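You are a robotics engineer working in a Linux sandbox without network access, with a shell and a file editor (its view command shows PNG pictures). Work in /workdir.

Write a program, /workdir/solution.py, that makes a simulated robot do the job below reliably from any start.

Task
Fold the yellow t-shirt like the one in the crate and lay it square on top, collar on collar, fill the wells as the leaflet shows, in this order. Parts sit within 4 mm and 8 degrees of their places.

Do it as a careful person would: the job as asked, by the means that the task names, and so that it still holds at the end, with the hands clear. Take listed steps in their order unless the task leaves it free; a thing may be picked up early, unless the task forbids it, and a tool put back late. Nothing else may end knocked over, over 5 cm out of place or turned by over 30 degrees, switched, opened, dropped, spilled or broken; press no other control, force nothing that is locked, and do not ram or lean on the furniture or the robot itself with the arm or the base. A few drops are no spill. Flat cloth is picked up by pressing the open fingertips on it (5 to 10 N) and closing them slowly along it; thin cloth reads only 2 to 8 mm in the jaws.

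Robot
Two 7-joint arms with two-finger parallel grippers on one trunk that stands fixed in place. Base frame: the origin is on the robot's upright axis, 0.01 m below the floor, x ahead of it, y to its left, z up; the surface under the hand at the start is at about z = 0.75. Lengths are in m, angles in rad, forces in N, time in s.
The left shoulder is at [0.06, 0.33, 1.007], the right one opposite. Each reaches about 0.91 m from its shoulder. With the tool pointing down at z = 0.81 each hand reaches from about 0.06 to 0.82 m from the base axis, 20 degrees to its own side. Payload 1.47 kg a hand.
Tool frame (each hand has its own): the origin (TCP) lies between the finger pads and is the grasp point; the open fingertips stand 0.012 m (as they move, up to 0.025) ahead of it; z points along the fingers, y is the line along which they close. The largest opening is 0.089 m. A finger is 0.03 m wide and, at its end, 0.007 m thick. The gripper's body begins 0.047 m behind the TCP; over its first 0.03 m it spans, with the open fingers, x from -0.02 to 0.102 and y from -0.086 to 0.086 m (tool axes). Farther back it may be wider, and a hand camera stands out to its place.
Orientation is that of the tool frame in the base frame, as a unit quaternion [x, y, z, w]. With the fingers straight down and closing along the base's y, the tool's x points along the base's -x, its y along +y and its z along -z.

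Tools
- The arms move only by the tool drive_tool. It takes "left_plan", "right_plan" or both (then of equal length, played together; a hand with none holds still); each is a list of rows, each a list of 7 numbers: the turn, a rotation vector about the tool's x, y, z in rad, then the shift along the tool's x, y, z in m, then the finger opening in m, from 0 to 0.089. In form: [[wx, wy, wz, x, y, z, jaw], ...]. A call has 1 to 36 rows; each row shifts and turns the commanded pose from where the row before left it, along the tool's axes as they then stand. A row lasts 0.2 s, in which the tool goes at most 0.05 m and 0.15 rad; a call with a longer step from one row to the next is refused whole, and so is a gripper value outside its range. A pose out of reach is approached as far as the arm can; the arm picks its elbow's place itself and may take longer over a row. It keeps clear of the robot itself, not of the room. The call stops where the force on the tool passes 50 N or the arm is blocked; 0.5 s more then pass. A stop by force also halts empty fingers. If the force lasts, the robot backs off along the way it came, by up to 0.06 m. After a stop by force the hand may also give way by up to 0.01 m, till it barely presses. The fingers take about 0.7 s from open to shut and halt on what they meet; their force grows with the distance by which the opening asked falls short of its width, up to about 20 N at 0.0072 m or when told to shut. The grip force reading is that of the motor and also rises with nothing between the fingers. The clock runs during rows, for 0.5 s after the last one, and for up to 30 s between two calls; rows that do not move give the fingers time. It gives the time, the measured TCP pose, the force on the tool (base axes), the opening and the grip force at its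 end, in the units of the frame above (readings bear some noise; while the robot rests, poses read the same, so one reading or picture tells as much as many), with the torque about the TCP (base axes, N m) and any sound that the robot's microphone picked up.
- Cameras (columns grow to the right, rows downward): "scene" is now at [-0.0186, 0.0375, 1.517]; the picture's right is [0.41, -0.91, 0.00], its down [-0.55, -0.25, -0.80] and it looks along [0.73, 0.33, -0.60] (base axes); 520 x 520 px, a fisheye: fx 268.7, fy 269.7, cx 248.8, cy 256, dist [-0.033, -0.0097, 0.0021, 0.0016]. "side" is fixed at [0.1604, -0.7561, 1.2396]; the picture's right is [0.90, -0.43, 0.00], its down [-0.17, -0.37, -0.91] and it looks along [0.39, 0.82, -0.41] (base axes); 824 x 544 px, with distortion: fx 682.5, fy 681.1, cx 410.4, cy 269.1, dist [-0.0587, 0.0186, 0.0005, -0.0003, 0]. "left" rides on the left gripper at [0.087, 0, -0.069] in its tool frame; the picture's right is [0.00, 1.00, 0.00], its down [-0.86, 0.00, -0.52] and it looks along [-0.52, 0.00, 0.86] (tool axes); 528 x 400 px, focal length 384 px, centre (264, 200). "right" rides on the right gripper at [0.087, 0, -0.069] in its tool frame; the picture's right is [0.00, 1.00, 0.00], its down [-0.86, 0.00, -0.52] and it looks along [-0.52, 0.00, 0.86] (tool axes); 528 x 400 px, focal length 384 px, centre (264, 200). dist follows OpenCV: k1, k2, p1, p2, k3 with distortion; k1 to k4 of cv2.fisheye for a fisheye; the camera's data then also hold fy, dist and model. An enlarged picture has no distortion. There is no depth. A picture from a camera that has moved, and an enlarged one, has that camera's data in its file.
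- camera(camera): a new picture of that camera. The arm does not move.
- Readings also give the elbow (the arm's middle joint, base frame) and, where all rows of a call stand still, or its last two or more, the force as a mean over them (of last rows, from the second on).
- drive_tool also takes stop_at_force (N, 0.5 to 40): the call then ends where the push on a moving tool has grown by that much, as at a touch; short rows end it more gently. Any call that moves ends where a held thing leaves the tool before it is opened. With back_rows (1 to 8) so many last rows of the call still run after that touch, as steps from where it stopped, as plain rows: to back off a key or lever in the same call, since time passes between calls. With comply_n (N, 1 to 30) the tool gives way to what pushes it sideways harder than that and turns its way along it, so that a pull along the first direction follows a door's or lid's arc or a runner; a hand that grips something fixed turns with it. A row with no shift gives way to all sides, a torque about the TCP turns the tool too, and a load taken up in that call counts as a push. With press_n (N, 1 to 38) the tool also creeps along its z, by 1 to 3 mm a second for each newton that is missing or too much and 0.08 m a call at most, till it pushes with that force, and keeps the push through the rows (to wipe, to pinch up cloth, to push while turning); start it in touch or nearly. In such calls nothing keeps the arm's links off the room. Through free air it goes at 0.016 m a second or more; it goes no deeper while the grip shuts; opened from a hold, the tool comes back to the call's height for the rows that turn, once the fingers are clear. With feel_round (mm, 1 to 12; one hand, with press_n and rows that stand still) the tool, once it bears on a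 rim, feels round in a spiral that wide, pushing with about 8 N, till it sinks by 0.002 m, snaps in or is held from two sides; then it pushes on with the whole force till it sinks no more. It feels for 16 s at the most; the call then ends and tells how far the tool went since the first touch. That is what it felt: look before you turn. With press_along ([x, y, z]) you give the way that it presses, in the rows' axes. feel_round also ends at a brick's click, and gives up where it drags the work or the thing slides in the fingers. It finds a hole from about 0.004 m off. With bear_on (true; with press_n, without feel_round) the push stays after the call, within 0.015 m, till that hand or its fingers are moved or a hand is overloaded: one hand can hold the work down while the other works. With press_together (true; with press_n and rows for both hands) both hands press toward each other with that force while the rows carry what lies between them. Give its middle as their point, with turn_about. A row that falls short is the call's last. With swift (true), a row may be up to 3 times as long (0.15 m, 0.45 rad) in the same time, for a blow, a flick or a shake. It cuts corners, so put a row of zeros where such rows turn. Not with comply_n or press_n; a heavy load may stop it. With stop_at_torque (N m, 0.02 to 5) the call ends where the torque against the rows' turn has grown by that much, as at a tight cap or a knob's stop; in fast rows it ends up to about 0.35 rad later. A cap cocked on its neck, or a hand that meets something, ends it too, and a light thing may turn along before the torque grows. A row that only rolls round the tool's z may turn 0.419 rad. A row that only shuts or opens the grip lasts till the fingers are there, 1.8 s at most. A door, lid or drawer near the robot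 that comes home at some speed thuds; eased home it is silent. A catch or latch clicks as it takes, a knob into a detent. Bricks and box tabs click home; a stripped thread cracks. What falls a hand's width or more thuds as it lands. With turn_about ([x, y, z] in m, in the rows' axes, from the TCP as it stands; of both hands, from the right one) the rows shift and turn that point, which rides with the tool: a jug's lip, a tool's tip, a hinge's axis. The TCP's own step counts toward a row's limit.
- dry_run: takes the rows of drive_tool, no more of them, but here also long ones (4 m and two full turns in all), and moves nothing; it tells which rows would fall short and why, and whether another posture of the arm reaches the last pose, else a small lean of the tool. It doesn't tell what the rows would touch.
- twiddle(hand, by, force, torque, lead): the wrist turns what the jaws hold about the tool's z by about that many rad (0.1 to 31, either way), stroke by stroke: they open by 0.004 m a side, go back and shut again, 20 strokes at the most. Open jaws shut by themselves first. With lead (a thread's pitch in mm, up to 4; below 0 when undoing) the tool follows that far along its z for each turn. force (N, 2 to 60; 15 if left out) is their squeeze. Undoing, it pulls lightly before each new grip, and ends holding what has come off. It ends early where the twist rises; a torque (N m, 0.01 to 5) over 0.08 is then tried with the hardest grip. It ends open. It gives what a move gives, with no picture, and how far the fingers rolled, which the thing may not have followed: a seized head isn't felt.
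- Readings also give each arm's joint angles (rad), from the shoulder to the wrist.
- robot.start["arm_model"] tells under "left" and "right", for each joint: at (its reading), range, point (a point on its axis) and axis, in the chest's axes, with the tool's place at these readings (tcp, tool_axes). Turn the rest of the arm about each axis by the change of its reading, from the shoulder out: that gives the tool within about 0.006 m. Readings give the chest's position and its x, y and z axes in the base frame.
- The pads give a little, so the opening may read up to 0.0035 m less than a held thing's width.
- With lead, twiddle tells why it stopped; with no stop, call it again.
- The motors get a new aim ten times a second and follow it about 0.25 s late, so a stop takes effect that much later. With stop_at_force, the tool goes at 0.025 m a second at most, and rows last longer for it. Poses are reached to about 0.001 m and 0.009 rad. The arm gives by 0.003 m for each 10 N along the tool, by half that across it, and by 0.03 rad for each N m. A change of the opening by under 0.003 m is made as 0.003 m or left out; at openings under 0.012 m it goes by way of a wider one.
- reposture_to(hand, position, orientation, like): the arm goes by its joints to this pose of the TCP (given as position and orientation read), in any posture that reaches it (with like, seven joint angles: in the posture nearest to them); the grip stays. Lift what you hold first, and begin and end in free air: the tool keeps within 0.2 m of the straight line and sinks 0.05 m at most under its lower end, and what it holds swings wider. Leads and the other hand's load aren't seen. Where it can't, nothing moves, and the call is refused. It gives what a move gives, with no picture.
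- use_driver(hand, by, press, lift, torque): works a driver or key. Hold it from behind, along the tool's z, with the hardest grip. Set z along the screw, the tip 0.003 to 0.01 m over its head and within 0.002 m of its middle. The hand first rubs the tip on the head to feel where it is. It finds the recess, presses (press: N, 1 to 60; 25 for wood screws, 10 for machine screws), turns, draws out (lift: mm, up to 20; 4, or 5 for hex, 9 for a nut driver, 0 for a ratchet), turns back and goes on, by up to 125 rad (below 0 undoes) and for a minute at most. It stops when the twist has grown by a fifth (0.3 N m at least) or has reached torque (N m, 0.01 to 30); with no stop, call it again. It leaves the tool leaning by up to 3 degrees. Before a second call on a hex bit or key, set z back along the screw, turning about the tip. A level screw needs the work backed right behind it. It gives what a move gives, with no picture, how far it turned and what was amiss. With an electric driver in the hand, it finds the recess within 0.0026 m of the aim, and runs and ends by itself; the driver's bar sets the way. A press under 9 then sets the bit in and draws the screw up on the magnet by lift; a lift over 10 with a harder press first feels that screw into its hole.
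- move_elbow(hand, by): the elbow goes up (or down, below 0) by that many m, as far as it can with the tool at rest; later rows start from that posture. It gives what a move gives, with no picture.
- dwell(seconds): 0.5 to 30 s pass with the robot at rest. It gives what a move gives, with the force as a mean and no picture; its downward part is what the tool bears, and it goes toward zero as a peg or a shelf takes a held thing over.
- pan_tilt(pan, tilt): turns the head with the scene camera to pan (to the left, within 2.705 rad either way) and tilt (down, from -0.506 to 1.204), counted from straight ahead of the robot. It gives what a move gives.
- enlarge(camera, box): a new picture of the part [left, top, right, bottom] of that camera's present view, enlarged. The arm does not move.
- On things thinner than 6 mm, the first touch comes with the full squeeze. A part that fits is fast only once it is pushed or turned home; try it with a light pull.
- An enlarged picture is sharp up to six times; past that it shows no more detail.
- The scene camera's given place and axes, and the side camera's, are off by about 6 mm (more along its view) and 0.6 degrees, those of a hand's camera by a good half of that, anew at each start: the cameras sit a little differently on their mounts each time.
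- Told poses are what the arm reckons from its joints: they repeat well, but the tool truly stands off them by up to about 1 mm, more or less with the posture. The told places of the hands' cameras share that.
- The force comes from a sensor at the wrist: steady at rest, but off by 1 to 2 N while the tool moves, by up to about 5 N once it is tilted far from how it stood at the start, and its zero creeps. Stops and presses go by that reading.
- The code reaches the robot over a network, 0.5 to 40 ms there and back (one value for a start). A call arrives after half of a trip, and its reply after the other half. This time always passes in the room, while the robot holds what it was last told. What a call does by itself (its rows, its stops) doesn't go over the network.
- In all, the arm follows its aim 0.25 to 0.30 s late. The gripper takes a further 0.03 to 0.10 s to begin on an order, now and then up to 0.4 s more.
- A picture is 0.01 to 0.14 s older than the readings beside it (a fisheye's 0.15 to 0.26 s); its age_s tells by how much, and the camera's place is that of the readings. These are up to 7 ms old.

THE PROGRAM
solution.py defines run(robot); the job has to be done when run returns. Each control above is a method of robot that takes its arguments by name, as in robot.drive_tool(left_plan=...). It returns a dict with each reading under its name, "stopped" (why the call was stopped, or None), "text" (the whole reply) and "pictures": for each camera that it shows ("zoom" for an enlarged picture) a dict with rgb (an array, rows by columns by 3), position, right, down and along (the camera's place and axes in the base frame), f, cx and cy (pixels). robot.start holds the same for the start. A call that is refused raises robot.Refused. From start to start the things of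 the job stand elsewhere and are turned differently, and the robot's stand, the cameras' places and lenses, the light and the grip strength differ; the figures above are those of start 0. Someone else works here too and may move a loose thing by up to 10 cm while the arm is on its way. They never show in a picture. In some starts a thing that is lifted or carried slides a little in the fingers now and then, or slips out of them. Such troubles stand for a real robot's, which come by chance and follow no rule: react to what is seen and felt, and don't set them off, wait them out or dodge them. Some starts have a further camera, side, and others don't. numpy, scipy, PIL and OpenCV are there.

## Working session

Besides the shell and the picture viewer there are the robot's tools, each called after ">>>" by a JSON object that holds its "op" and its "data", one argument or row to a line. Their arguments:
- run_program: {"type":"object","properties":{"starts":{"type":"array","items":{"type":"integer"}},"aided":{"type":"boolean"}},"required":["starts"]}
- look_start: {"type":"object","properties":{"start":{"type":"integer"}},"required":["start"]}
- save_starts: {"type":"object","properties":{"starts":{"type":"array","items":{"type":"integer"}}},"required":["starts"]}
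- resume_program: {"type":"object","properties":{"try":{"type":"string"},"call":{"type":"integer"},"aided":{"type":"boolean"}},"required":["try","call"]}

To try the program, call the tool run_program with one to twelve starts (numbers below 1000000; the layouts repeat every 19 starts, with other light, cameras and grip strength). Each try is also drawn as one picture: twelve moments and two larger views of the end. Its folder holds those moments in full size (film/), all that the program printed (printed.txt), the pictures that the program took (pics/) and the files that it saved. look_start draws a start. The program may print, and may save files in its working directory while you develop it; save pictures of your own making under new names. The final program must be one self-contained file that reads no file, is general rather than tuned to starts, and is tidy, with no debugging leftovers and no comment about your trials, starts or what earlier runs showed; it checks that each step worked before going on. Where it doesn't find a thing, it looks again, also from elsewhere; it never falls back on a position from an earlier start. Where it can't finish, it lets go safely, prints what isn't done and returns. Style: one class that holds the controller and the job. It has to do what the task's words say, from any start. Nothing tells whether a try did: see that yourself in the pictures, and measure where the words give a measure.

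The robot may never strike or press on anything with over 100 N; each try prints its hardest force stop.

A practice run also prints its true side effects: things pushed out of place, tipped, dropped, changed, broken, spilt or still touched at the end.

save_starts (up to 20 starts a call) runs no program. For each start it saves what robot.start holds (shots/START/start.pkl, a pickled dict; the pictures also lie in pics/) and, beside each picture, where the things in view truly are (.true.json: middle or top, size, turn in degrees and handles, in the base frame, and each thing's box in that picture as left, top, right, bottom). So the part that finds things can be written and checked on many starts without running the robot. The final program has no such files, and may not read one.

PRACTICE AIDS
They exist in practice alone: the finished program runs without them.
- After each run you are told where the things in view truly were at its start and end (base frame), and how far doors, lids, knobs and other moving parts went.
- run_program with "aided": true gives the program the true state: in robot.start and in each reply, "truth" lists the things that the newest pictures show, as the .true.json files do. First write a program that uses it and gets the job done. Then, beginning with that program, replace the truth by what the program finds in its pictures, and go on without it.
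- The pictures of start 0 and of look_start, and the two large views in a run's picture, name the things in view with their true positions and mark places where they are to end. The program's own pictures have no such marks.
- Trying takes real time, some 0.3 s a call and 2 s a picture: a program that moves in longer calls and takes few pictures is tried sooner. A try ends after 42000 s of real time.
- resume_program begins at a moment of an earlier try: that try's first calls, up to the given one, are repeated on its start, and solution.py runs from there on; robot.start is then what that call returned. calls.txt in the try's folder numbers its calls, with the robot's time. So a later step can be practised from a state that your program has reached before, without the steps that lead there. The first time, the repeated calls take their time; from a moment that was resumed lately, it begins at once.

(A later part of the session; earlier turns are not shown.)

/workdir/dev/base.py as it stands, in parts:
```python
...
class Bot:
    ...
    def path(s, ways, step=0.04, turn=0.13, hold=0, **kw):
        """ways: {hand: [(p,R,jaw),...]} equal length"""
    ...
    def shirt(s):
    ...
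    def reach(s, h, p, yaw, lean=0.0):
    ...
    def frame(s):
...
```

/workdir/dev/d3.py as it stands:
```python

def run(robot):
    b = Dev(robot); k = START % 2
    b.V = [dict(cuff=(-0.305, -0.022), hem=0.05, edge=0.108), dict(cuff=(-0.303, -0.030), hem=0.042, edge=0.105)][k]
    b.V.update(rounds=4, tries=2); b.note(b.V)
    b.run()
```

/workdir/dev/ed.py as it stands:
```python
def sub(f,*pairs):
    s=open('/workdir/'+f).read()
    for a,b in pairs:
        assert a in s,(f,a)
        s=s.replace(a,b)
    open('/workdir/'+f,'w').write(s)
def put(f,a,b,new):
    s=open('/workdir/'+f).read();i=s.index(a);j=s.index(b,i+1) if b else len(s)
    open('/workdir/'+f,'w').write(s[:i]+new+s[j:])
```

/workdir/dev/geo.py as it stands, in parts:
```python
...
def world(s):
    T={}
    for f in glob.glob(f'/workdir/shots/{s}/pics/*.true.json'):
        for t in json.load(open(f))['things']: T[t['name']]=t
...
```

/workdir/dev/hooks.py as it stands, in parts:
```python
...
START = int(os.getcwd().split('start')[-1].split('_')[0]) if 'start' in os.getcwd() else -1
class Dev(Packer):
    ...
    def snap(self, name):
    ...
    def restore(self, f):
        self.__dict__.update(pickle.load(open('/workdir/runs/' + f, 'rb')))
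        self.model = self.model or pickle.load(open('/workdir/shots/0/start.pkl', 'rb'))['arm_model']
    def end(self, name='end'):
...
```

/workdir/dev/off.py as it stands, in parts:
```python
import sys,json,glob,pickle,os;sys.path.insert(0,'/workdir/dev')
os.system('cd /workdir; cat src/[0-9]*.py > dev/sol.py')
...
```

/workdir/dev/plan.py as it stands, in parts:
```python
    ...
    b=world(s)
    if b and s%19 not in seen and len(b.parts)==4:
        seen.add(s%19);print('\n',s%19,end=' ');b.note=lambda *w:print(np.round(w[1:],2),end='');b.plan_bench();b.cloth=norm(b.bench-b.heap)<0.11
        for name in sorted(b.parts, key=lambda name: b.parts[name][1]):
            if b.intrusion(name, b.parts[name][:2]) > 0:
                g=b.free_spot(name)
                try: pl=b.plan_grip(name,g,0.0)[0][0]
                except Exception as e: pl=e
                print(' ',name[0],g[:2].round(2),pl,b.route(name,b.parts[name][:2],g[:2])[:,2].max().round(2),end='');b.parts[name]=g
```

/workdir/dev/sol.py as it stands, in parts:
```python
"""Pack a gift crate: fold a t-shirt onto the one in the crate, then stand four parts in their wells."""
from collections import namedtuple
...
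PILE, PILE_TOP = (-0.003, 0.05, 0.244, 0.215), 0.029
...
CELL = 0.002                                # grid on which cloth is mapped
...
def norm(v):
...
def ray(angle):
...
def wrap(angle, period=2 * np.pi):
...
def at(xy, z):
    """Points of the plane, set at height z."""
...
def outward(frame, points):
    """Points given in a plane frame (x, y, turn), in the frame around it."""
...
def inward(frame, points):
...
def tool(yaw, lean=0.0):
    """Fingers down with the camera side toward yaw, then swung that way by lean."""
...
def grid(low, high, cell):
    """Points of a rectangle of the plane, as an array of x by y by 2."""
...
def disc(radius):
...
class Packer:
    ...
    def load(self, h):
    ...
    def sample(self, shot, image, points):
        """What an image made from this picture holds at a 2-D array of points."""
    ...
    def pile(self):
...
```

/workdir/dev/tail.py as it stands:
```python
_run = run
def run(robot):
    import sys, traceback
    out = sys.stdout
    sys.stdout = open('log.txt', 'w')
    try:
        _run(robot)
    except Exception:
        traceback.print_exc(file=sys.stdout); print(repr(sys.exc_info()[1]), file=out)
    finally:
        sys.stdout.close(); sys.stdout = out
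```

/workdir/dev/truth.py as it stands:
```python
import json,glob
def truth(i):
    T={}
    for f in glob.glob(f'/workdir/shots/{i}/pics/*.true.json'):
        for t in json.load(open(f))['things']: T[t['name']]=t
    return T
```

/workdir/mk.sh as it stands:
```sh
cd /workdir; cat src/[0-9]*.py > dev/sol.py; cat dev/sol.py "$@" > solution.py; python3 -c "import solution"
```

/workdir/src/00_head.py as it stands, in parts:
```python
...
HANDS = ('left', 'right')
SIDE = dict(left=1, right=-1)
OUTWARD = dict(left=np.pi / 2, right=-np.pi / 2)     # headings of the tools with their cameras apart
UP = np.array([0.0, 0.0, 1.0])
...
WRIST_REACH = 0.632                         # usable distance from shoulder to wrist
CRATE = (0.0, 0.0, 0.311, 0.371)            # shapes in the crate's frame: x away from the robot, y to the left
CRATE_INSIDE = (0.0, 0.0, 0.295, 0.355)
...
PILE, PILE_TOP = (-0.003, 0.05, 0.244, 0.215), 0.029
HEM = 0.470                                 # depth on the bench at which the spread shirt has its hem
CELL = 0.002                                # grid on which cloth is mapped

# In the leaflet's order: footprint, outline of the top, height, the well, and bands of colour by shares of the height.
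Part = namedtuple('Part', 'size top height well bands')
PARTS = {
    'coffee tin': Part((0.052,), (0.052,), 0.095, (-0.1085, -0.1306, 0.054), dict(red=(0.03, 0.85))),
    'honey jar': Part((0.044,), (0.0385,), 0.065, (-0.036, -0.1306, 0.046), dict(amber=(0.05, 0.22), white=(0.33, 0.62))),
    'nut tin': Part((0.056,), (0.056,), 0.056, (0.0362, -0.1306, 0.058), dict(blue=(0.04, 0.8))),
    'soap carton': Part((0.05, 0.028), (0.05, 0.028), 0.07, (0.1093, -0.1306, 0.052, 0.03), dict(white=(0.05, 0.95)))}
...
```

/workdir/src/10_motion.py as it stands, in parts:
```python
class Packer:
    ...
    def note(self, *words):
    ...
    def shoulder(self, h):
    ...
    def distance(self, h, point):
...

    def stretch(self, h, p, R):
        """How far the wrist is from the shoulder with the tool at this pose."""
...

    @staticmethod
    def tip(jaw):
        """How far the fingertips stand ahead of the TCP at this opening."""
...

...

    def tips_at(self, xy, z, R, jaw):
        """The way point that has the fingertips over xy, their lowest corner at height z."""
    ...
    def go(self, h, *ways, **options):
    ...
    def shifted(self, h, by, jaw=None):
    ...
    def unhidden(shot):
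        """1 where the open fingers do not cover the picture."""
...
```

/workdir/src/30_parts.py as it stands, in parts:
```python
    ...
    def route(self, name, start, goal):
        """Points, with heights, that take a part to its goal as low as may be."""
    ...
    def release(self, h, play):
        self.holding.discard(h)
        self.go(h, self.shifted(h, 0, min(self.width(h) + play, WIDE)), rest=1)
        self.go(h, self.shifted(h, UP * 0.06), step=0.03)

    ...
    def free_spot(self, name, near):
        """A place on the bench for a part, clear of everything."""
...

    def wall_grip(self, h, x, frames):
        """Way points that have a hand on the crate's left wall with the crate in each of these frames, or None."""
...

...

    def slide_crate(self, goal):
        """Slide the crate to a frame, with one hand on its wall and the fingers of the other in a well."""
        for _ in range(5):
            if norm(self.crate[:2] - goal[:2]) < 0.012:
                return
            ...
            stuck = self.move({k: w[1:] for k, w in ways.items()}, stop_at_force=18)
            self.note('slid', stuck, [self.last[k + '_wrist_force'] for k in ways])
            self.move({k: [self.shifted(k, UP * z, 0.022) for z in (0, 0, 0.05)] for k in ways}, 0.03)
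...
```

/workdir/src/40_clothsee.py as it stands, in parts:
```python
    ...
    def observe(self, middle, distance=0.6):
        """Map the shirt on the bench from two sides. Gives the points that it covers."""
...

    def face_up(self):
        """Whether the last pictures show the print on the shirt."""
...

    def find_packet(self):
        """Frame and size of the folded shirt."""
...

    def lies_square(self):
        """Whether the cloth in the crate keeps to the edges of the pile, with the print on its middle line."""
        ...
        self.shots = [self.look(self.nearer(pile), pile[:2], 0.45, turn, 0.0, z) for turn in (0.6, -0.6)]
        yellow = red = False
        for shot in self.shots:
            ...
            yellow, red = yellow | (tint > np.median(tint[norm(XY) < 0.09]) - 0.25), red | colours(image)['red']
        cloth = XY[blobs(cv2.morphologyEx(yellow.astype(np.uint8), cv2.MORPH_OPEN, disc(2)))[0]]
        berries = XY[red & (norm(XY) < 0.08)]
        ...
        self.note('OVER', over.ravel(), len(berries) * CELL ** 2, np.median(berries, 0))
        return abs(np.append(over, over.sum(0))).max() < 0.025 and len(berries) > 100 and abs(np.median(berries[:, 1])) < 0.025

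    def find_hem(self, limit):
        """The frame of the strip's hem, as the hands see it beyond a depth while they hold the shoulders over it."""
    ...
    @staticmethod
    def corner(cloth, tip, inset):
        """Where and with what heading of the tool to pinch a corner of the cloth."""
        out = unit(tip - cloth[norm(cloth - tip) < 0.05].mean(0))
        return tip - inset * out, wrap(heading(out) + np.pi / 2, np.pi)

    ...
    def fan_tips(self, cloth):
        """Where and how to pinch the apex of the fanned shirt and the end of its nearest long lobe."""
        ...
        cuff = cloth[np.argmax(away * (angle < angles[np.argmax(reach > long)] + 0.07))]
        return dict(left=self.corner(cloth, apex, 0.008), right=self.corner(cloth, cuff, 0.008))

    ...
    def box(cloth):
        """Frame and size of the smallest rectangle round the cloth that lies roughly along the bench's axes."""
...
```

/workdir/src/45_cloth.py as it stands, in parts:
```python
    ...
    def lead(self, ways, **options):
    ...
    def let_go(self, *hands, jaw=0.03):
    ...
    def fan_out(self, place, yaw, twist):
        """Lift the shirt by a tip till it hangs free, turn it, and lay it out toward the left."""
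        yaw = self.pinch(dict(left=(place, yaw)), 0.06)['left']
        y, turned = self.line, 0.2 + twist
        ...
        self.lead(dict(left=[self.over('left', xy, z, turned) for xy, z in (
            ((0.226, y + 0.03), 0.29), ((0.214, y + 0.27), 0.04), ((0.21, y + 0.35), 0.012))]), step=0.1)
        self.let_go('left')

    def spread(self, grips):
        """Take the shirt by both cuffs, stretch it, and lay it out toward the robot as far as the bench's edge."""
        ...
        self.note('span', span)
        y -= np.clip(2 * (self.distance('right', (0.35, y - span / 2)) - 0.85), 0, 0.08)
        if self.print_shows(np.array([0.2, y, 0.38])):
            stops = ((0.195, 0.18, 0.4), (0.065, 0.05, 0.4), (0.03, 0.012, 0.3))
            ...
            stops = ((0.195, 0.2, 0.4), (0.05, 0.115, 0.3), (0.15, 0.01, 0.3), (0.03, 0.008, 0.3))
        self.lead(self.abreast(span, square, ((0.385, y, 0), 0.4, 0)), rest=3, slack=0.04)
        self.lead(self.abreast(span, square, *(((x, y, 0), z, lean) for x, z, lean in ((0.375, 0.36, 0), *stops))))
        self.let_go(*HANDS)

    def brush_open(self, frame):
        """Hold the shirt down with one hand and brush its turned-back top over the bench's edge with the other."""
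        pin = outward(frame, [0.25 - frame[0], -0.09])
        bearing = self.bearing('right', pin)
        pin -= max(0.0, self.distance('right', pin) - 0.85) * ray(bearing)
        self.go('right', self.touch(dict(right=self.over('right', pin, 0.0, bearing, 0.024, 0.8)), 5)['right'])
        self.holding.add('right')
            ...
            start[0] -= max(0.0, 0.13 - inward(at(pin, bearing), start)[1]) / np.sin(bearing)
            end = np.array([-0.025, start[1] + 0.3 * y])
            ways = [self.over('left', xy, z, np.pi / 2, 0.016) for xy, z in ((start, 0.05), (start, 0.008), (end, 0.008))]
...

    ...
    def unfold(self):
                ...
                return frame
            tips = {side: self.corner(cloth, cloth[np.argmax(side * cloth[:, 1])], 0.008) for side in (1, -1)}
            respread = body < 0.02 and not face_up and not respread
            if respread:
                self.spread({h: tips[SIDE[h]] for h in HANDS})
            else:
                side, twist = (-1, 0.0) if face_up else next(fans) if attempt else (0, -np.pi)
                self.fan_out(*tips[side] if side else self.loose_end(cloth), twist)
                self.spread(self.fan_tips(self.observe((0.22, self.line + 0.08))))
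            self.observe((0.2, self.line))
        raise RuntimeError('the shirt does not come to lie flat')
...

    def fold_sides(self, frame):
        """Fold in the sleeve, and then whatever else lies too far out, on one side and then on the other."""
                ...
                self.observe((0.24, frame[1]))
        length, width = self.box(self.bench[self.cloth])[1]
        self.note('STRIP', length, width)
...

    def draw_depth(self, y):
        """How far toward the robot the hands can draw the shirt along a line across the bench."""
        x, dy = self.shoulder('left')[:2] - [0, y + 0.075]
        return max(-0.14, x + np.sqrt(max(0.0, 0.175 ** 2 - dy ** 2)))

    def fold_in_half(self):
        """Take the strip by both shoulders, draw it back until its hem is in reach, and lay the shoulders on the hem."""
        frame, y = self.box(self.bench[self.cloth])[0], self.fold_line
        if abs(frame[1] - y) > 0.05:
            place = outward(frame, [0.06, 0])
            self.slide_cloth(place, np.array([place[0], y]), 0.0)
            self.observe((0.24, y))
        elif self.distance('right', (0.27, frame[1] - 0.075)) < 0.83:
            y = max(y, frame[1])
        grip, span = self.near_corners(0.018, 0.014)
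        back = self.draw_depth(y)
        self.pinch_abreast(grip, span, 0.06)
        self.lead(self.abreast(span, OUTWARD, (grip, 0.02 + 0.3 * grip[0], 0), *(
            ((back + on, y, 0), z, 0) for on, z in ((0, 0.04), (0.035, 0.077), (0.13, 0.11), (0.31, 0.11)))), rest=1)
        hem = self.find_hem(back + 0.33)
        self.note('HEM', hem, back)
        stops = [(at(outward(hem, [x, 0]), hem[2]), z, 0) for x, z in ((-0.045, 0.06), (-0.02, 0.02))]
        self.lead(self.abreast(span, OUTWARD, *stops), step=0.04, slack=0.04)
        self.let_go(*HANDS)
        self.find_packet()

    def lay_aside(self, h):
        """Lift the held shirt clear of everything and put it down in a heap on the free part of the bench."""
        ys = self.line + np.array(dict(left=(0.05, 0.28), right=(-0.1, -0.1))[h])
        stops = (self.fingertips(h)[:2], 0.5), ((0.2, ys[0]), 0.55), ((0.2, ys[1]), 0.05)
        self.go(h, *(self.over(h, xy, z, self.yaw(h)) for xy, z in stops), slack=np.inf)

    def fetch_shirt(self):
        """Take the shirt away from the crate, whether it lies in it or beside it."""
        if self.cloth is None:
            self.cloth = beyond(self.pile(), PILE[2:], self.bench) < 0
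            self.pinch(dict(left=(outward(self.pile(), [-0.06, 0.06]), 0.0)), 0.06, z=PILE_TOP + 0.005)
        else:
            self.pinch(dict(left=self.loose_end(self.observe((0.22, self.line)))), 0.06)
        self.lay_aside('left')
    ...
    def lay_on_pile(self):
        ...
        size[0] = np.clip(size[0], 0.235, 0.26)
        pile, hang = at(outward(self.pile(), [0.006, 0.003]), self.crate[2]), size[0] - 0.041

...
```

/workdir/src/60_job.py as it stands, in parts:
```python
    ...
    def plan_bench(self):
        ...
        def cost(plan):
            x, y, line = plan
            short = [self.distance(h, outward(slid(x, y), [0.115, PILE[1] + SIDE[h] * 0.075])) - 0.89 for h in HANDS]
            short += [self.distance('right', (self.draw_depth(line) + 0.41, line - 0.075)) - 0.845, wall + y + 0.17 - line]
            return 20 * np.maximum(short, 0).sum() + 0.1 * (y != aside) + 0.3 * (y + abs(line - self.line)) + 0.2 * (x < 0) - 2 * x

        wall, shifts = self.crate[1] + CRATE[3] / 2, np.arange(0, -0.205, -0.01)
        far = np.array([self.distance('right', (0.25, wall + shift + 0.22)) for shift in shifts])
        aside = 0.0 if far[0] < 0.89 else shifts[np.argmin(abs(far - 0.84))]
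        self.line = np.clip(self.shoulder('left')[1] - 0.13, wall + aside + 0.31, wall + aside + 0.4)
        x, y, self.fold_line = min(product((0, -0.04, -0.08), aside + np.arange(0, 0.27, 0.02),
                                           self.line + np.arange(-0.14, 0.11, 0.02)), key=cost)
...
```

>>> {"op": "save_starts", "data": {
  "starts": [5057,5058,5059,5060,5061,5062,5063,5064,5065,5066,5067,5068,5069,5070,5071,5072,5073,5074,5075]
}}

```text
shots/5057: start.pkl, pics/000_scene.true.json, pics/000_right.true.json, pics/000_left.true.json, pics/000_side.true.json
shots/5058: start.pkl, pics/000_scene.true.json, pics/000_right.true.json, pics/000_left.true.json, pics/000_side.true.json
shots/5059: start.pkl, pics/000_scene.true.json, pics/000_right.true.json, pics/000_left.true.json, pics/000_side.true.json
shots/5060: start.pkl, pics/000_scene.true.json, pics/000_right.true.json, pics/000_left.true.json, pics/000_side.true.json
shots/5061: start.pkl, pics/000_scene.true.json, pics/000_right.true.json, pics/000_left.true.json, pics/000_side.true.json
shots/5062: start.pkl, pics/000_scene.true.json, pics/000_right.true.json, pics/000_left.true.json, pics/000_side.true.json
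shots/5063: start.pkl, pics/000_scene.true.json, pics/000_right.true.json, pics/000_left.true.json, pics/000_side.true.json
shots/5064: start.pkl, pics/000_scene.true.json, pics/000_right.true.json, pics/000_left.true.json, pics/000_side.true.json
shots/5065: start.pkl, pics/000_scene.true.json, pics/000_right.true.json, pics/000_left.true.json, pics/000_side.true.json
shots/5066: start.pkl, pics/000_scene.true.json, pics/000_right.true.json, pics/000_left.true.json, pics/000_side.true.json
shots/5067: start.pkl, pics/000_scene.true.json, pics/000_right.true.json, pics/000_left.true.json, pics/000_side.true.json
shots/5068: start.pkl, pics/000_scene.true.json, pics/000_right.true.json, pics/000_left.true.json, pics/000_side.true.json
shots/5069: start.pkl, pics/000_scene.true.json, pics/000_right.true.json, pics/000_left.true.json, pics/000_side.true.json
shots/5070: start.pkl, pics/000_scene.true.json, pics/000_right.true.json, pics/000_left.true.json, pics/000_side.true.json
shots/5071: start.pkl, pics/000_scene.true.json, pics/000_right.true.json, pics/000_left.true.json, pics/000_side.true.json
shots/5072: start.pkl, pics/000_scene.true.json, pics/000_right.true.json, pics/000_left.true.json, pics/000_side.true.json
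shots/5073: start.pkl, pics/000_scene.true.json, pics/000_right.true.json, pics/000_left.true.json, pics/000_side.true.json
shots/5074: start.pkl, pics/000_scene.true.json, pics/000_right.true.json, pics/000_left.true.json, pics/000_side.true.json
shots/5075: start.pkl, pics/000_scene.true.json, pics/000_right.true.json, pics/000_left.true.json, pics/000_side.true.json
```

```bash
cd /workdir && cat > dev/stands.py <<'E'
import sys;sys.path.insert(0,'/workdir/dev')
from off import *
from collections import Counter,defaultdict
D={}
for s in map(int,os.listdir('/workdir/shots')):
    T={}
    for f in glob.glob(f'/workdir/shots/{s}/pics/*.true.json'):
        for t in json.load(open(f))['things']: T[t['name']]=t
    D[s]=T
ref=defaultdict(dict)
for s,T in D.items():
    if 'gift crate' in T:
        c=T['gift crate'];a=wrap(np.radians(c['yaw'])+np.pi/2);F=at(outward(at(c['centre'][:2],a),[-0.28,0.1855]),a)
        ref[s%19].update({n:inward(F,t['centre'][:2]) for n,t in T.items()})
C=defaultdict(lambda:defaultdict(list))
for s,T in sorted(D.items()):
    k=[n for n in T if n in ref[s%19]]
    if len(k)<2: C[s%19]['?'].append(s);continue
    A=np.array([T[n]['centre'][:2] for n in k]);B=np.array([ref[s%19][n] for n in k])
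    a=np.angle((((A-A.mean(0))@[1,1j])*np.conj((B-B.mean(0))@[1,1j])).sum());o=A.mean(0)-outward(np.array([0,0,a]),B.mean(0))
    v=np.array([np.degrees(a),*100*inward(at(o,a),[[.06,.33],[.06,-.33]]).ravel()]).round().astype(int)
    key=next((q for q in C[s%19] if q!='?' and abs(v-q).max()<3),tuple(v.tolist()));C[s%19][key].append(s)
for l in sorted(C): print(l,*[f'{k}x{len(v)}:{v[-1]}'.replace(',','') for k,v in C[l].items()])
E
python dev/stands.py
```

```text
0 (5 -30 24 -36 -42)x8:5073
1 (5 -31 0 -36 -66)x7:5074
2 (1 -41 33 -42 -33)x7:5075
3 (-1 -43 36 -42 -30)x7:5057
4 (40 -23 5 -65 -45)x1:4 (-5 -45 47 -39 -18)x3:5039 (40 -22 25 -65 -25)x12:5058 (-5 -40 52 -34 -13)x1:194
5 (3 -34 46 -37 -20)x8:5059
6 (-2 -46 56 -43 -10)x7:5060 (-2 -41 71 -38 5)x1:5003
7 (2 -36 38 -38 -28)x5:5023 (2 -46 28 -48 -38)x2:5061
8 (-1 -38 34 -36 -32)x7:5062
9 (-3 -36 18 -32 -48)x7:5063
10 (3 -36 40 -39 -26)x7:5064
11 (-4 -40 33 -35 -33)x7:5065
12 (0 -41 30 -41 -36)x7:5066
13 (-5 -37 37 -32 -29)x7:5067
14 (-2 -39 32 -36 -34)x7:5068
15 (6 -35 38 -42 -28)x7:5069
16 (-6 -44 33 -37 -32)x7:5070
17 (2 -35 16 -37 -50)x6:5071 (47 -19 17 -67 -28)x1:5052
18 (-5 -46 35 -40 -31)x7:5072
```

```bash
cd /workdir; ls runs/038_start1161/o* runs/038_start1200/o* runs/038_start1297/o* | awk -F/ '{printf "%s ", $3}'; python dev/cm.py 038 1161,1200,1297 obs:-9:-8:-7:-6:-5:-4:-3:-2:-1 9 0.004 -0.04,-0.1,0.56,0.76; grep -E "SHORT|span|PLAN|lead" runs/038_start1252/log.txt | cut -c1-250
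```

```text
o01_obs.pkl o02_obs.pkl o03_obs.pkl o04_obs.pkl o05_obs.pkl o06_obs.pkl o07_obs.pkl o08_obs.pkl o09_obs.pkl o10_obs.pkl o11_obs.pkl o12_obs.pkl o13_end.pkl o15_obs.pkl o16_obs.pkl o17_obs.pkl o18_obs.pkl o19_obs.pkl o20_obs.pkl o21_obs.pkl o22_obs.pkl o23_obs.pkl o24_obs.pkl o01_obs.pkl o02_obs.pkl o03_obs.pkl o04_obs.pkl o05_obs.pkl o06_obs.pkl o07_obs.pkl o08_obs.pkl o09_obs.pkl o10_obs.pkl o11_obs.pkl o12_obs.pkl o13_end.pkl o15_obs.pkl o16_obs.pkl o17_obs.pkl o01_obs.pkl o02_obs.pkl o03_obs.pkl o04_obs.pkl o05_obs.pkl o06_obs.pkl o07_obs.pkl o08_obs.pkl o09_obs.pkl o10_obs.pkl o11_obs.pkl o12_obs.pkl o13_obs.pkl o14_obs.pkl o15_obs.pkl o16_obs.pkl o17_obs.pkl o18_end.pkl o20_obs.pkl o21_obs.pkl o22_obs.pkl [72] PLAN -0.2 -0.08 -0.2 0.1081 -0.0319 6.2922
[336] lead [([0.002, -0.001, -0.0], 0.0023, [-0.8, 0.1, 0.6, 1.0, -0.1, 1.7, -2.4])]
[339] lead [([-0.001, -0.002, -0.001], 0.0023, [-1.5, 0.4, 0.0, 2.2, -0.0, 0.6, -2.8])]
[366] lead [([0.001, 0.001, -0.002], 0.0027, [-1.2, -0.1, 0.0, 1.5, 0.0, 1.8, -0.4]), ([-0.001, 0.001, -0.001], 0.0031, [1.0, 0.9, -0.1, 0.9, -0.4, -0.1, 0.6])]
[368] lead [([0.001, -0.006, -0.001], 0.0027, [-1.3, -0.0, -0.0, 1.4, -0.0, 1.8, -0.5]), ([-0.001, 0.008, -0.001], 0.0031, [0.9, 0.8, 0.2, 0.9, -0.4, 0.1, 0.5])]
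[368] span 0.5004
[371] SHORT left [0.3822 0.2777 0.4259] [0.236  0.3488 0.4478] [-1.237, 0.016, 0.003, 1.368, 0.002, 1.735, -0.417]
   AT [('persist', 1426), ('pack_shirt', 1469), ('unfold', 1273), ('spread', 1214), ('lead', 1168), ('move', 275)]
[375] SHORT right [ 0.2083 -0.1648  0.5039] [ 0.2061 -0.1654  0.4533] [0.948, 1.115, 0.031, 0.457, -0.058, 0.168, 0.159]
[378] SHORT right [ 0.2061 -0.1654  0.5133] [ 0.2039 -0.1655  0.4633] [0.951, 1.131, 0.026, 0.398, -0.045, 0.211, 0.15]
```

View /workdir/tmp/a.png

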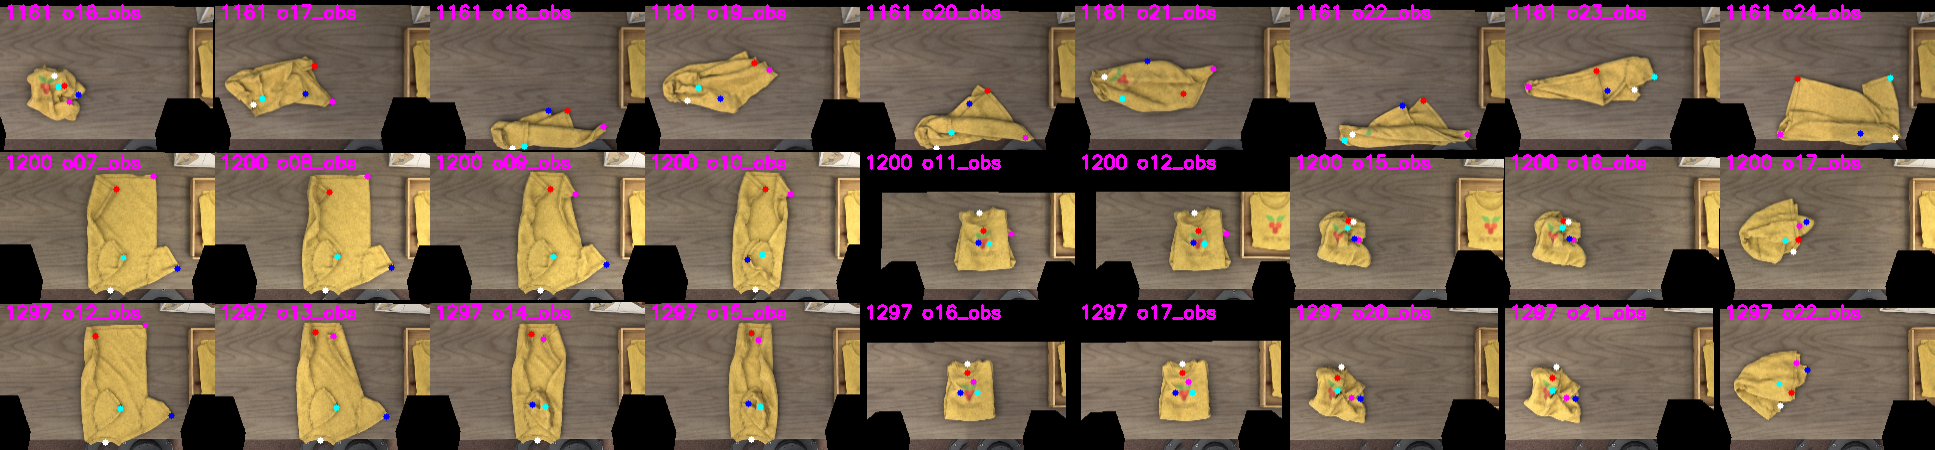

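```bash
cd /workdir && cat > /tmp/p.py <<'E'
import sys;sys.path.insert(0,'/workdir/dev')
from cm import *
L=[]
for d in sorted(glob.glob('/workdir/runs/03[58]_*')):
    f=d+'/o03_obs.pkl'
    if os.path.exists(f):
        b=load(f);c=b.bench[b.cloth];L.append(round(norm(c-c[c[:,1].argmax()]).max(),3).item())
print(sorted(L))
for f in sorted(glob.glob('/workdir/runs/03[58]_*/o*end.pkl')):
    b=load(f);pile, z, XY = b.pile(), PILE_TOP + 0.014, grid([-0.22, -0.22], [0.22, 0.22], CELL);red=False
    for shot in b.shots:
        im=np.log(cv2.GaussianBlur(b.sample(shot, shot['rgb'], at(outward(pile, XY), z)), (0, 0), 1)+4.0)
        t=(im-np.median(im[norm(XY)<0.09],0))@[1,-1,0];red=red|(t>0.15)
    B=XY[red&(norm(XY)<0.08)];print(len(B),np.median(B,0).round(3),end=';')
b=load('/workdir/runs/038_start1252/o01_obs.pkl')
E
python /tmp/p.py; ls runs/038_start1252/film | tr '\n' ' '; python - <<'E'
import cv2,glob,numpy as np
F=sorted(glob.glob('/workdir/runs/038_start1252/film/*'))
im=[cv2.imread(f) for f in F[-2:]];im=[cv2.resize(i,None,fx=480/i.shape[0],fy=480/i.shape[0]) for i in im];cv2.imwrite('/workdir/tmp/a.png',np.hstack(im))
E
```

```text
[0.289, 0.512, 0.513, 0.521, 0.521, 0.521, 0.522, 0.524, 0.524, 0.524, 0.528, 0.532, 0.532, 0.533, 0.534, 0.534, 0.535, 0.537, 0.539, 0.543, 0.544, 0.551, 0.556]
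429 [-0.048  0.   ];439 [-0.026  0.006];441 [-0.05  -0.002];428 [-0.048  0.006];650 [-0.042  0.004];449 [-0.026  0.016];426 [-0.026  0.02 ];425 [-0.038  0.008];442 [-0.028 -0.006];401 [-0.032  0.016];430 [-0.038  0.01 ];435 [-0.036  0.012];426 [-0.038  0.008];437 [-0.046  0.   ];418 [-0.026  0.014];428 [-0.036  0.022];424 [-0.052  0.008];446 [-0.05  -0.002];436 [-0.048  0.01 ];449 [-0.04   0.018];00_0s.png 01_23s.png 02_42s.png 03_64s.png 04_90s.png 05_117s.png 06_140s.png 07_179s.png 08_236s.png 09_293s.png 10_344s.png 11_378s.png 
```

View /workdir/tmp/a.png

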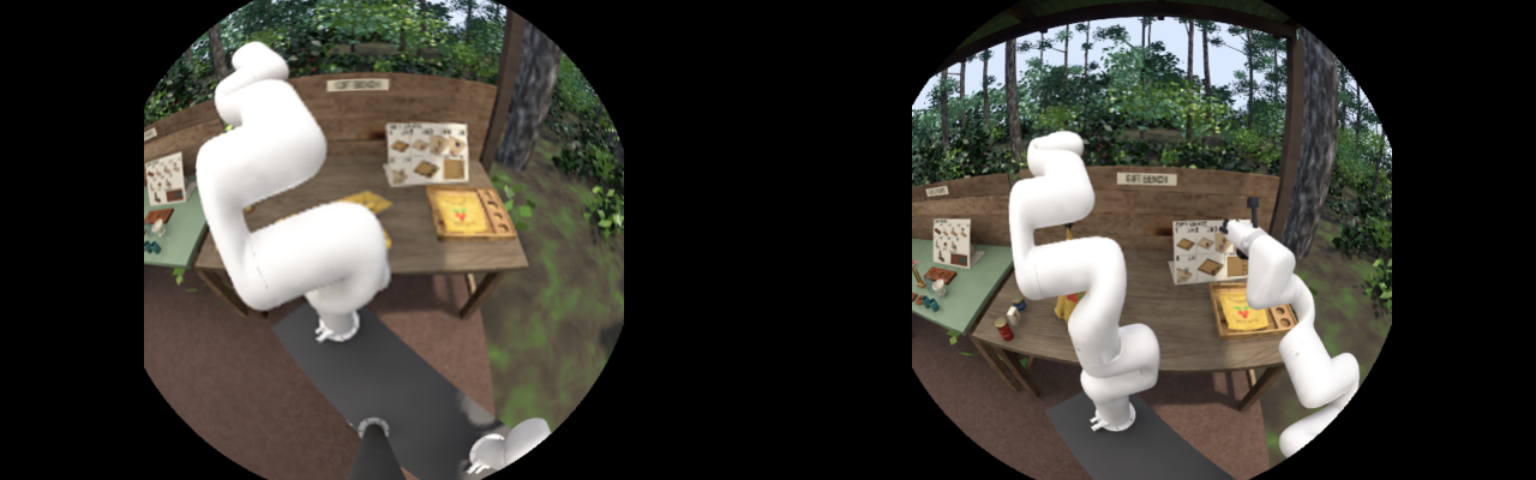

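```bash
cd /workdir && python dev/plan.py > /tmp/before.txt 2>&1; cat > tmp/e.py <<'E'
import sys;sys.path.insert(0,'/workdir/dev')
from ed import *
sub('src/10_motion.py',('''    def stretch(self''','''    def depth(self, h, y, reach):
        """How far along a line across the bench a hand gets with this reach."""
        x, dy = self.shoulder(h)[:2] - [0, y]
        return x + np.sqrt(max(0.0, reach ** 2 - dy ** 2))

    def stretch(self'''))
sub('src/30_parts.py',('''WIDE)), rest=1)
        self.go(h, self.shifted(h, UP * 0.06), step=0.03)''','''WIDE)), rest=1)
        self.go(h, self.shifted(h, UP * 0.06), step=0.03, slack=np.inf)'''))
put('src/30_parts.py','    def wall_grip','    def slide_crate','''    def wall_grip(self, h, place, yaw, frames):
        """Way points that have a hand on a place of the crate's wall with the crate in each of these frames, or None."""
        for lean in np.arange(0, 1.0, 0.05):
            ways = [self.tips_at(outward(frame, place), 0.013, tool(frame[2] + yaw, lean), 0.0) for frame in frames]
            if max(self.stretch(h, *way[:2]) for way in ways) < WRIST_REACH - 0.008:
                return ways
        return None

    def crate_grip(self, goal):
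        """The hand on the wall, and way points from where the crate is toward a goal, as far as the hands reach."""
        hole, way = PARTS['coffee tin'].well, goal - self.crate
        near, left = np.add(CRATE[2:], CRATE_INSIDE[2:]) / [-4, 4]
        for share in np.arange(1, min(0.9, 0.03 / norm(way[:2])), -0.1):
            frames = self.crate, self.crate + share * way
            ways = dict(left=self.wall_grip('left', (hole[0], left), 0.0, frames),
                        right=[self.tips_at(outward(frame, hole[:2]), 0.014, tool(frame[2]), 0.026) for frame in frames])
            if ways['left'] and max(self.stretch('right', *pin[:2]) for pin in ways['right']) < WRIST_REACH:
                return 'left', ways
        for h in HANDS:
            grip = ((0.0, left), 0.0) if abs(way[1]) > 0.5 * abs(way[0]) else ((near, -0.02), -OUTWARD[h])
            ways = self.wall_grip(h, *grip, (self.crate, self.crate + min(1.0, 0.07 / norm(way[:2])) * way))
            if ways:
                return h, {h: ways}
        raise RuntimeError('the crate is out of reach')

''')
sub('src/30_parts.py',('''        for _ in range(5):
            if norm(self.crate''','''        for _ in range(7):
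            if norm(self.crate'''),("self.note('slid', stuck,","self.note('slid', self.crate, stuck,"))
put('src/40_clothsee.py','    def face_up','    def find_packet','''    def tints(self, places, plain):
        """Where among places the last pictures show the shirt's yellow and its print's red, going by a plain part of it."""
        images = [np.log(cv2.GaussianBlur(self.sample(shot, shot['rgb'], places), (0, 0), 1) + 4.0) for shot in self.shots]
        seen = [cv2.erode(self.sample(shot, self.unhidden(shot), places), disc(3)) > 0.99 for shot in self.shots]
        images = np.array(images) - np.median(np.array(images)[plain & np.array(seen)], 0)
        return ((images @ [-1.5, 2.5, -1] > -0.25) & seen).any(0), ((images @ [1, -1.2, 0.2] > 0.24) & seen).any(0)

    def face_up(self):
        """Whether the last pictures show the print on the shirt."""
        inner = cv2.erode(self.cloth.astype(np.uint8), disc(10)) > 0
        return self.tints(at(self.bench, 0.005), inner)[1][inner].sum() > BERRIES

''')
put('src/40_clothsee.py','        yellow = red = False','        cloth = XY[blobs','''        yellow, red = self.tints(at(outward(pile, XY), z), norm(XY) < 0.09)
''')
sub('src/40_clothsee.py',('len(berries) > 100 and abs(np.median(berries[:, 1])) < 0.025','len(berries) > BERRIES and abs(np.median(berries[:, 1])) < 0.035'))
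sub('src/00_head.py',('''CELL = 0.002                                # grid on which cloth is mapped
''','''CELL = 0.002                                # grid on which cloth is mapped
BERRIES = 150                               # cells that the red of the shirt's print covers at least
'''))
sub('src/45_cloth.py',('''and lay it out toward the left."""''','''and lay it out toward the left.
        Gives the points that it then covers."""'''),
('''step=0.1)
        self.let_go('left')
''','''step=0.1)
        self.let_go('left')
        return self.observe((0.22, self.line + 0.08))
'''),
('''        y -= np.clip(2 * (self.distance('right', (0.35, y - span / 2)) - 0.85), 0, 0.08)
''','''        cramped = self.depth('right', y - span / 2 - 0.08, 0.89) < 0.31
        y -= np.clip(2 * (self.distance('right', (0.35, y - span / 2)) - 0.85), 0, 0.03 if cramped else 0.08)
'''),
('''        self.lead(self.abreast(span, square, ((0.385, y, 0), 0.4, 0)), rest=3, slack=0.04)
        self.lead(self.abreast(span, square, *(((x, y, 0), z, lean) for x, z, lean in ((0.375, 0.36, 0), *stops))))
        self.let_go(*HANDS)
''','''        if cramped:
            self.toss(self.abreast(span, square, ((self.depth('right', y - span / 2, 0.865), y, 0), 0.41, 0)))
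        else:
            self.lead(self.abreast(span, square, ((0.385, y, 0), 0.4, 0)), rest=3, slack=0.04)
            stops = ((0.375, 0.36, 0), *stops)
        self.lead(self.abreast(span, square, *(((x, y, 0), z, lean) for x, z, lean in stops)))
        self.let_go(*HANDS)

    def toss(self, ways):
        """Swing the hanging shirt toward way points, so that its hem lands farther off than the hands reach."""
        def offset(*shifts):
            return {h: [(p + [x, 0, z], R, jaw) for x, z in shifts] for h, ((p, R, jaw),) in ways.items()}

        self.lead(offset((-self.V['stroke'], 0)), rest=8)
        t = self.last['time']
        self.lead(offset(*self.V['toss']), step=0.149)
        self.note('TOSS', self.last['time'] - t)
        self.snap('toss')
'''),
('''        pin = outward(frame, [0.25 - frame[0], -0.09])
        bearing = self.bearing('right', pin)
        pin -= max(0.0, self.distance('right', pin) - 0.85) * ray(bearing)
''','''        bearing = self.bearing('right', (0.25, frame[1] - 0.09))
        pin = outward(frame, [0.25 - frame[0], -0.09 if bearing > 0.35 else -0.14])
        pin -= max(0.0, self.distance('right', pin) - 0.865) * ray(bearing)
'''),
('''            end = np.array([-0.025,''','''            if start[0] < 0.02:
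                continue
            end = np.array([-0.025,'''),
('''                self.fan_out(*tips[side] if side else self.loose_end(cloth), twist)
                self.spread(self.fan_tips(self.observe((0.22, self.line + 0.08))))
''','''                fan = self.fan_out(*self.tip_of(cloth, side) if side else self.loose_end(cloth), twist)
                for _ in range(4):
                    if norm(fan - fan[fan[:, 1].argmax()]).max() < 0.49:
                        fan = self.fan_out(*self.tip_of(fan, -1), 0.0)
                self.spread(self.fan_tips(fan))
'''),
('''            tips = {side: self.corner(cloth, cloth[np.argmax(side * cloth[:, 1])], 0.008) for side in (1, -1)}
''',''),('{h: tips[SIDE[h]] for h in HANDS}','{h: self.tip_of(cloth, SIDE[h]) for h in HANDS}'))
sub('src/40_clothsee.py',('''    @staticmethod
    def loose_end''','''    def tip_of(self, cloth, side):
        return self.corner(cloth, cloth[np.argmax(side * cloth[:, 1])])

    @staticmethod
    def loose_end'''),('def corner(cloth, tip, inset):','def corner(cloth, tip):'),('tip - inset * out','tip - 0.008 * out'),('apex, 0.008)','apex)'),('cuff, 0.008)','cuff)'))
put('src/45_cloth.py','    def fold_sides','        length, width = self.box','''    def next_fold(self, frame, shirt, side, first):
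        """Start and end of the next fold of one side of the shirt, whose points are given with that side toward +y,
        and whether it is the sleeve's. None once the side is straight."""
        def in_reach(x, y):
            return x - max(0.0, self.distance('left', outward(frame, [x, side * y])) - 0.855)

        (x, edge), hem = shirt[np.argmax(shirt @ [0.05, 1])], shirt[np.argmax(shirt @ [1, 1]), 0]
        sleeve = not first and x < -0.25 and edge > 0.16
        if sleeve:
            x, end = shirt[np.argmax(shirt @ [-0.3, 1]), 0] + 0.035, (-0.304, -0.028)
        elif edge + 0.05 * x > 0.107:
            x = in_reach(hem - 0.025 if first else min(x, hem - 0.025), edge)
            end = in_reach(x - (hem + 0.005) * (x > hem - 0.06) - 0.015 * first, 0.048), 0.048
        else:
            return None
        return np.array([(x, shirt[abs(shirt[:, 0] - x) < 0.006, 1].max() - 0.008), end]), sleeve

    def fold_sides(self, frame):
        """Fold in the hem's corner, the sleeve and whatever else lies too far out, on one side and then on the other.
        The opposite edge tells how far the shirt's middle line has crept meanwhile."""
        def flank(side):
            x, y = inward(frame, self.bench[self.cloth]).T
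            return side * np.array([np.max(side * y * (abs(x - row) < 0.01)) for row in rows])

        rows, creep = np.linspace(-0.24, -0.04, 5), np.zeros(5)
        for side in (1, -1):
            opposite = flank(-side) - creep
            for n in range(5):
                x, y = inward(frame, self.bench[self.cloth]).T
                fold = self.next_fold(frame, np.stack([x, side * (y - np.interp(x, rows, creep))], 1), side, n == 0)
                if fold is None:
                    break
                (x, y), sleeve = fold[0].T, fold[1]
                self.fold_over(*outward(frame, np.stack([x, side * y + np.interp(x, rows, creep)], 1)), sleeve)
                self.observe((0.24, frame[1]))
                creep = np.clip(flank(-side) - opposite, -0.035, 0.035)
''')
put('src/45_cloth.py','    def draw_depth','    def lay_aside','''    def draw_depth(self, y):
        """How far toward the robot the hands can draw the shirt along a line across the bench."""
        x = self.shoulder('left')[0]
        return max(-0.14, x + 0.65 * (self.depth('left', y + 0.075, 0.27) - x))

    def shift_strip(self, y):
        """Slide the folded strip sideways by turns at its two ends, till it lies near a line across the bench."""
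        for _ in range(8):
            cloth = self.bench[self.cloth]
            ends = [cloth[abs(cloth[:, 0] - x) < 0.02].mean(0) for x in np.percentile(cloth[:, 0], [22, 78])]
            place = max(ends, key=lambda end: abs(end[1] - y))
            if abs(place[1] - y) < 0.03:
                break
            self.slide_cloth(place, place + [0, np.clip(y - place[1], -0.09, 0.09)], 0.0)
            self.observe((0.24, place[1]))

    def fold_in_half(self):
        """Take the strip by both shoulders, draw it back until its hem is in reach, and lay the shoulders on the hem.
        What the hands lack in room to draw back, they make up by lifting."""
        y = self.box(self.bench[self.cloth])[0][1]
        if abs(y - self.fold_line) > 0.05:
            self.shift_strip(self.fold_line)
        y = y if 0 < y - self.fold_line < 0.05 and self.distance('right', (0.27, y - 0.075)) < 0.83 else self.fold_line
        grip, span = self.near_corners(0.018, 0.014)
        back = self.draw_depth(y)
        lack = max(0.0, back + 0.426 - self.depth('right', y - 0.075, 0.885))
        self.pinch_abreast(grip, span, 0.06)
        arc = (0, 0.04 + 1.3 * lack), (0.035 - 0.1 * lack, 0.077 + 0.8 * lack), (0.13 - 0.4 * lack, 0.11 + 0.3 * lack), (0.31 - lack, 0.11)
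        self.lead(self.abreast(span, OUTWARD, (grip, 0.02 + 0.3 * grip[0], 0), *(((back + on, y, 0), z, 0) for on, z in arc)), rest=1)
        hem = self.find_hem(back + 0.33 - lack)
        self.note('HEM', hem, back, lack)
        stops = [(at(outward(hem, [x, 0]), hem[2]), z, 0) for x, z in ((-0.045, 0.06), (-0.02, 0.02))]
        self.lead(self.abreast(span, OUTWARD, *stops), step=0.04, slack=0.04)
        self.let_go(*HANDS)
        if hem[0] < 0.25:
            self.slide_cloth(outward(hem, [-0.07, 0]), np.array([0.195, y + 0.02]), -hem[2])
        self.find_packet()

''')
sub('src/45_cloth.py',('[0.006, 0.003]','[0.015, 0.001]'))
sub('src/60_job.py',('np.arange(0, -0.205, -0.01)','np.arange(0, -0.255, -0.01)'),('(0, -0.04, -0.08)','np.arange(0, -0.21, -0.04)'),
('[0.115, PILE[1]','[0.122, PILE[1]'),
("short += [self.distance('right', (self.draw_depth(line) + 0.41, line - 0.075)) - 0.845, wall + y + 0.17 - line]",
 "short += [self.distance('right', (self.draw_depth(line) + 0.41, line - 0.075)) - 0.845, 5 * (wall + y + 0.169 - line)]"))
open('/workdir/dev/d3.py','w').write('''
def run(robot):
    b = Dev(robot); k = START % 4
    b.V = [dict(stroke=0.2, toss=[(0, 0), (0, -0.11), (-0.005, -0.21)]), dict(stroke=0.24, toss=[(0, 0), (0, -0.06), (-0.005, -0.2)]),
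           dict(stroke=0.145, toss=[(0, 0), (0, -0.05), (-0.005, -0.19)]), dict(stroke=0.24, toss=[(0, 0), (0, -0.14), (-0.005, -0.22)])][k]
    b.V.update(rounds=5, tries=2); b.note(b.V)
    b.run()
''')
sub('dev/plan.py',('b.free_spot(name)','b.free_spot(name,b.parts[name][:2])'),('s%19 not in seen','(s%19,round(b.shoulder("left")[1]/.05),round(b.shoulder("left")[0]/.05)) not in seen'),('seen.add(s%19)','seen.add((s%19,round(b.shoulder("left")[1]/.05),round(b.shoulder("left")[0]/.05)))'),("print(' ',name[0],g[:2].round(2),pl,b.route(name,b.parts[name][:2],g[:2])[:,2].max().round(2),end='')","print(' ',name[0],*(100*g[:2]).astype(int),pl,end='')"))
E
python tmp/e.py; sh mk.sh dev/hooks.py dev/d3.py dev/tail.py; python dev/plan.py | tr -s ' '; cat > /tmp/p.py <<'E'
import sys;sys.path.insert(0,'/workdir/dev')
from cm import *
for f in sorted(glob.glob('/workdir/runs/03[58]_*/o*end.pkl')):
    b=load(f);S=iter(b.shots);b.look=lambda *a:next(S);b.note=lambda *w:print((1000*w[1]).astype(int),int(w[2]/4e-6),end=' ');print(b.lies_square(),end=';')
print()
for f in sorted(glob.glob('/workdir/runs/03[58]_*/o0[45]_obs.pkl')):
    b=load(f);inner=cv2.erode(b.cloth.astype(np.uint8), disc(10)) > 0
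    print(b.tints(at(b.bench, 0.005), inner)[1][inner].sum(),end=' ')
E
python /tmp/p.py
```

```text
 0 [0. 0. 0. 0.31 0.19 0.04] h 6 -10 l
 1 [-0.25 0. -0.25 0.06 -0.04 -0.04] c 8 -51 r s 7 -35 l h 16 60 l
 2 [0. 0. 0.04 0.31 0.23 0.14] h 13 -43 r
 3 [0. 0. 0.1 0.31 0.27 0.28] s 6 -10 r h 6 -33 r
 4 [-0.25 -0.16 -0.25 0.06 -0.08 4.6 ] c 26 60 l n 5 61 l s 15 62 l h 22 68 l
 4 [ 0. -0.04 0.18 0.34 0.36 0.44] s 5 -35 r h 6 -43 r
 4 [-0.25 -0.2 -0.25 0.12 -0.02 3.05] c 15 66 l n 6 67 l s 24 67 l h 33 66 l
 4 [0. 0. 0.2 0.39 0.39 0.16] s 5 -2 r h 6 -10 r
 5 [0. 0. 0.04 0.33 0.33 0.11] h 6 -30 r
 6 [ 0. -0.08 0.2 0.4 0.4 0.52] s 5 -31 r h 17 -43 r
 6 [ 0. -0.08 0.26 0.4 0.44 0.6 ] h 5 -31 r
 7 [0. 0. 0. 0.31 0.31 0. ] h 6 -10 r
 8 [0. 0. 0. 0.31 0.31 0. ] s 6 -10 r c 6 -18 r
 9 [-0.08 0. -0.08 0.23 0.19 -0.01] s 6 -34 r h 7 -18 r
 10 [0. 0. 0. 0.31 0.31 0. ] h 5 -21 r c 6 -30 r
 11 [0. 0. 0. 0.31 0.31 0.07] s 6 -10 r h 6 -18 r
 12 [0. 0. 0. 0.31 0.21 0.03] s 16 -43 r
 13 [0. 0. 0. 0.31 0.31 0. ] h 7 -39 r s 15 -43 r
 14 [0. 0. 0. 0.31 0.29 0.01] h 6 -34 r
 15 [0. 0. 0. 0.31 0.27 0.01] h 13 -43 r
 16 [0. 0. 0.1 0.31 0.29 0.14] h 14 -43 r
 17 [-0.16 0. -0.16 0.15 0.11 -0.04] s 7 -42 r c 6 -26 r n 5 -51 r h 17 69 l
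 18 [ 0. -0.08 0. 0.31 0.27 0.37] c 17 -43 r s 26 -43 r h 11 -51 r[-13   0  17  14] 385 True;[-5  2  3 16] 393 True;[-13   2  19  12] 396 True;[-13   6  13   8] 388 True;[-13   0   1   4] 463 True;[-3  8  3  2] 404 True;[-9  6 -4  2] 388 True;[-1 12 -6 16] 385 False;[-9  0  0 14] 401 True;[-7 -1  0  0] 368 True;[-13   4  21   8] 389 True;[-13  10  11  12] 391 True;[-3  2  3 18] 386 True;[-3  2  3 -1] 397 True;[-3  4  0  4] 373 True;[-13  10  11   8] 389 True;[-15   8  23   2] 389 True;[-13  -9  25  20] 401 False;[-15   0  17  10] 392 True;[ 2 10 13  6] 412 True;
0 0 0 0 0 0 0 0 0 0 0 0 0 0 0 0 0 0 0 0 0 0 0 0 0 0 0 0 0 0 0 0 0 0 0 0 0 0 405 0 0 0 0 0 
```

```bash
cd /workdir && for d in runs/038_*; do echo -n "L$((${d#*start}%19)) "; grep PLAN $d/log.txt | cut -d' ' -f3- | awk '{printf "%.2f %.2f %.2f %.2f %.2f %.2f; ",$1,$2,$3,$4,$5,$6}'; done; cat > tmp/e.py <<'E'
import sys;sys.path.insert(0,'/workdir/dev')
from ed import *
sub('src/60_job.py',("wall + aside + 0.31, wall + aside + 0.4)","wall + aside + 0.31, wall + aside + (0.31 if aside else 0.4))"))
sub('dev/d3.py',('rounds=5, tries=2','rounds=3, tries=1'))
E
python tmp/e.py; sh mk.sh dev/hooks.py dev/d3.py dev/tail.py
```

```text
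L2 0.00 0.00 0.00 0.31 0.23 0.07; L12 0.00 0.00 0.00 0.31 0.21 0.03; L3 0.00 0.00 0.10 0.31 0.27 0.14; L9 -0.08 0.00 -0.08 0.22 0.18 -0.01; L13 0.00 0.00 0.00 0.31 0.31 0.00; L7 0.00 0.00 0.00 0.31 0.31 0.00; L16 0.00 0.00 0.08 0.31 0.31 0.12; L17 -0.20 -0.08 -0.20 0.11 -0.03 6.29; L18 0.00 -0.08 0.00 0.31 0.27 0.37; L5 0.00 0.00 0.02 0.33 0.33 0.11; L11 0.00 0.00 0.00 0.30 0.30 0.00; L10 0.00 0.00 0.00 0.32 0.32 0.00; 
```

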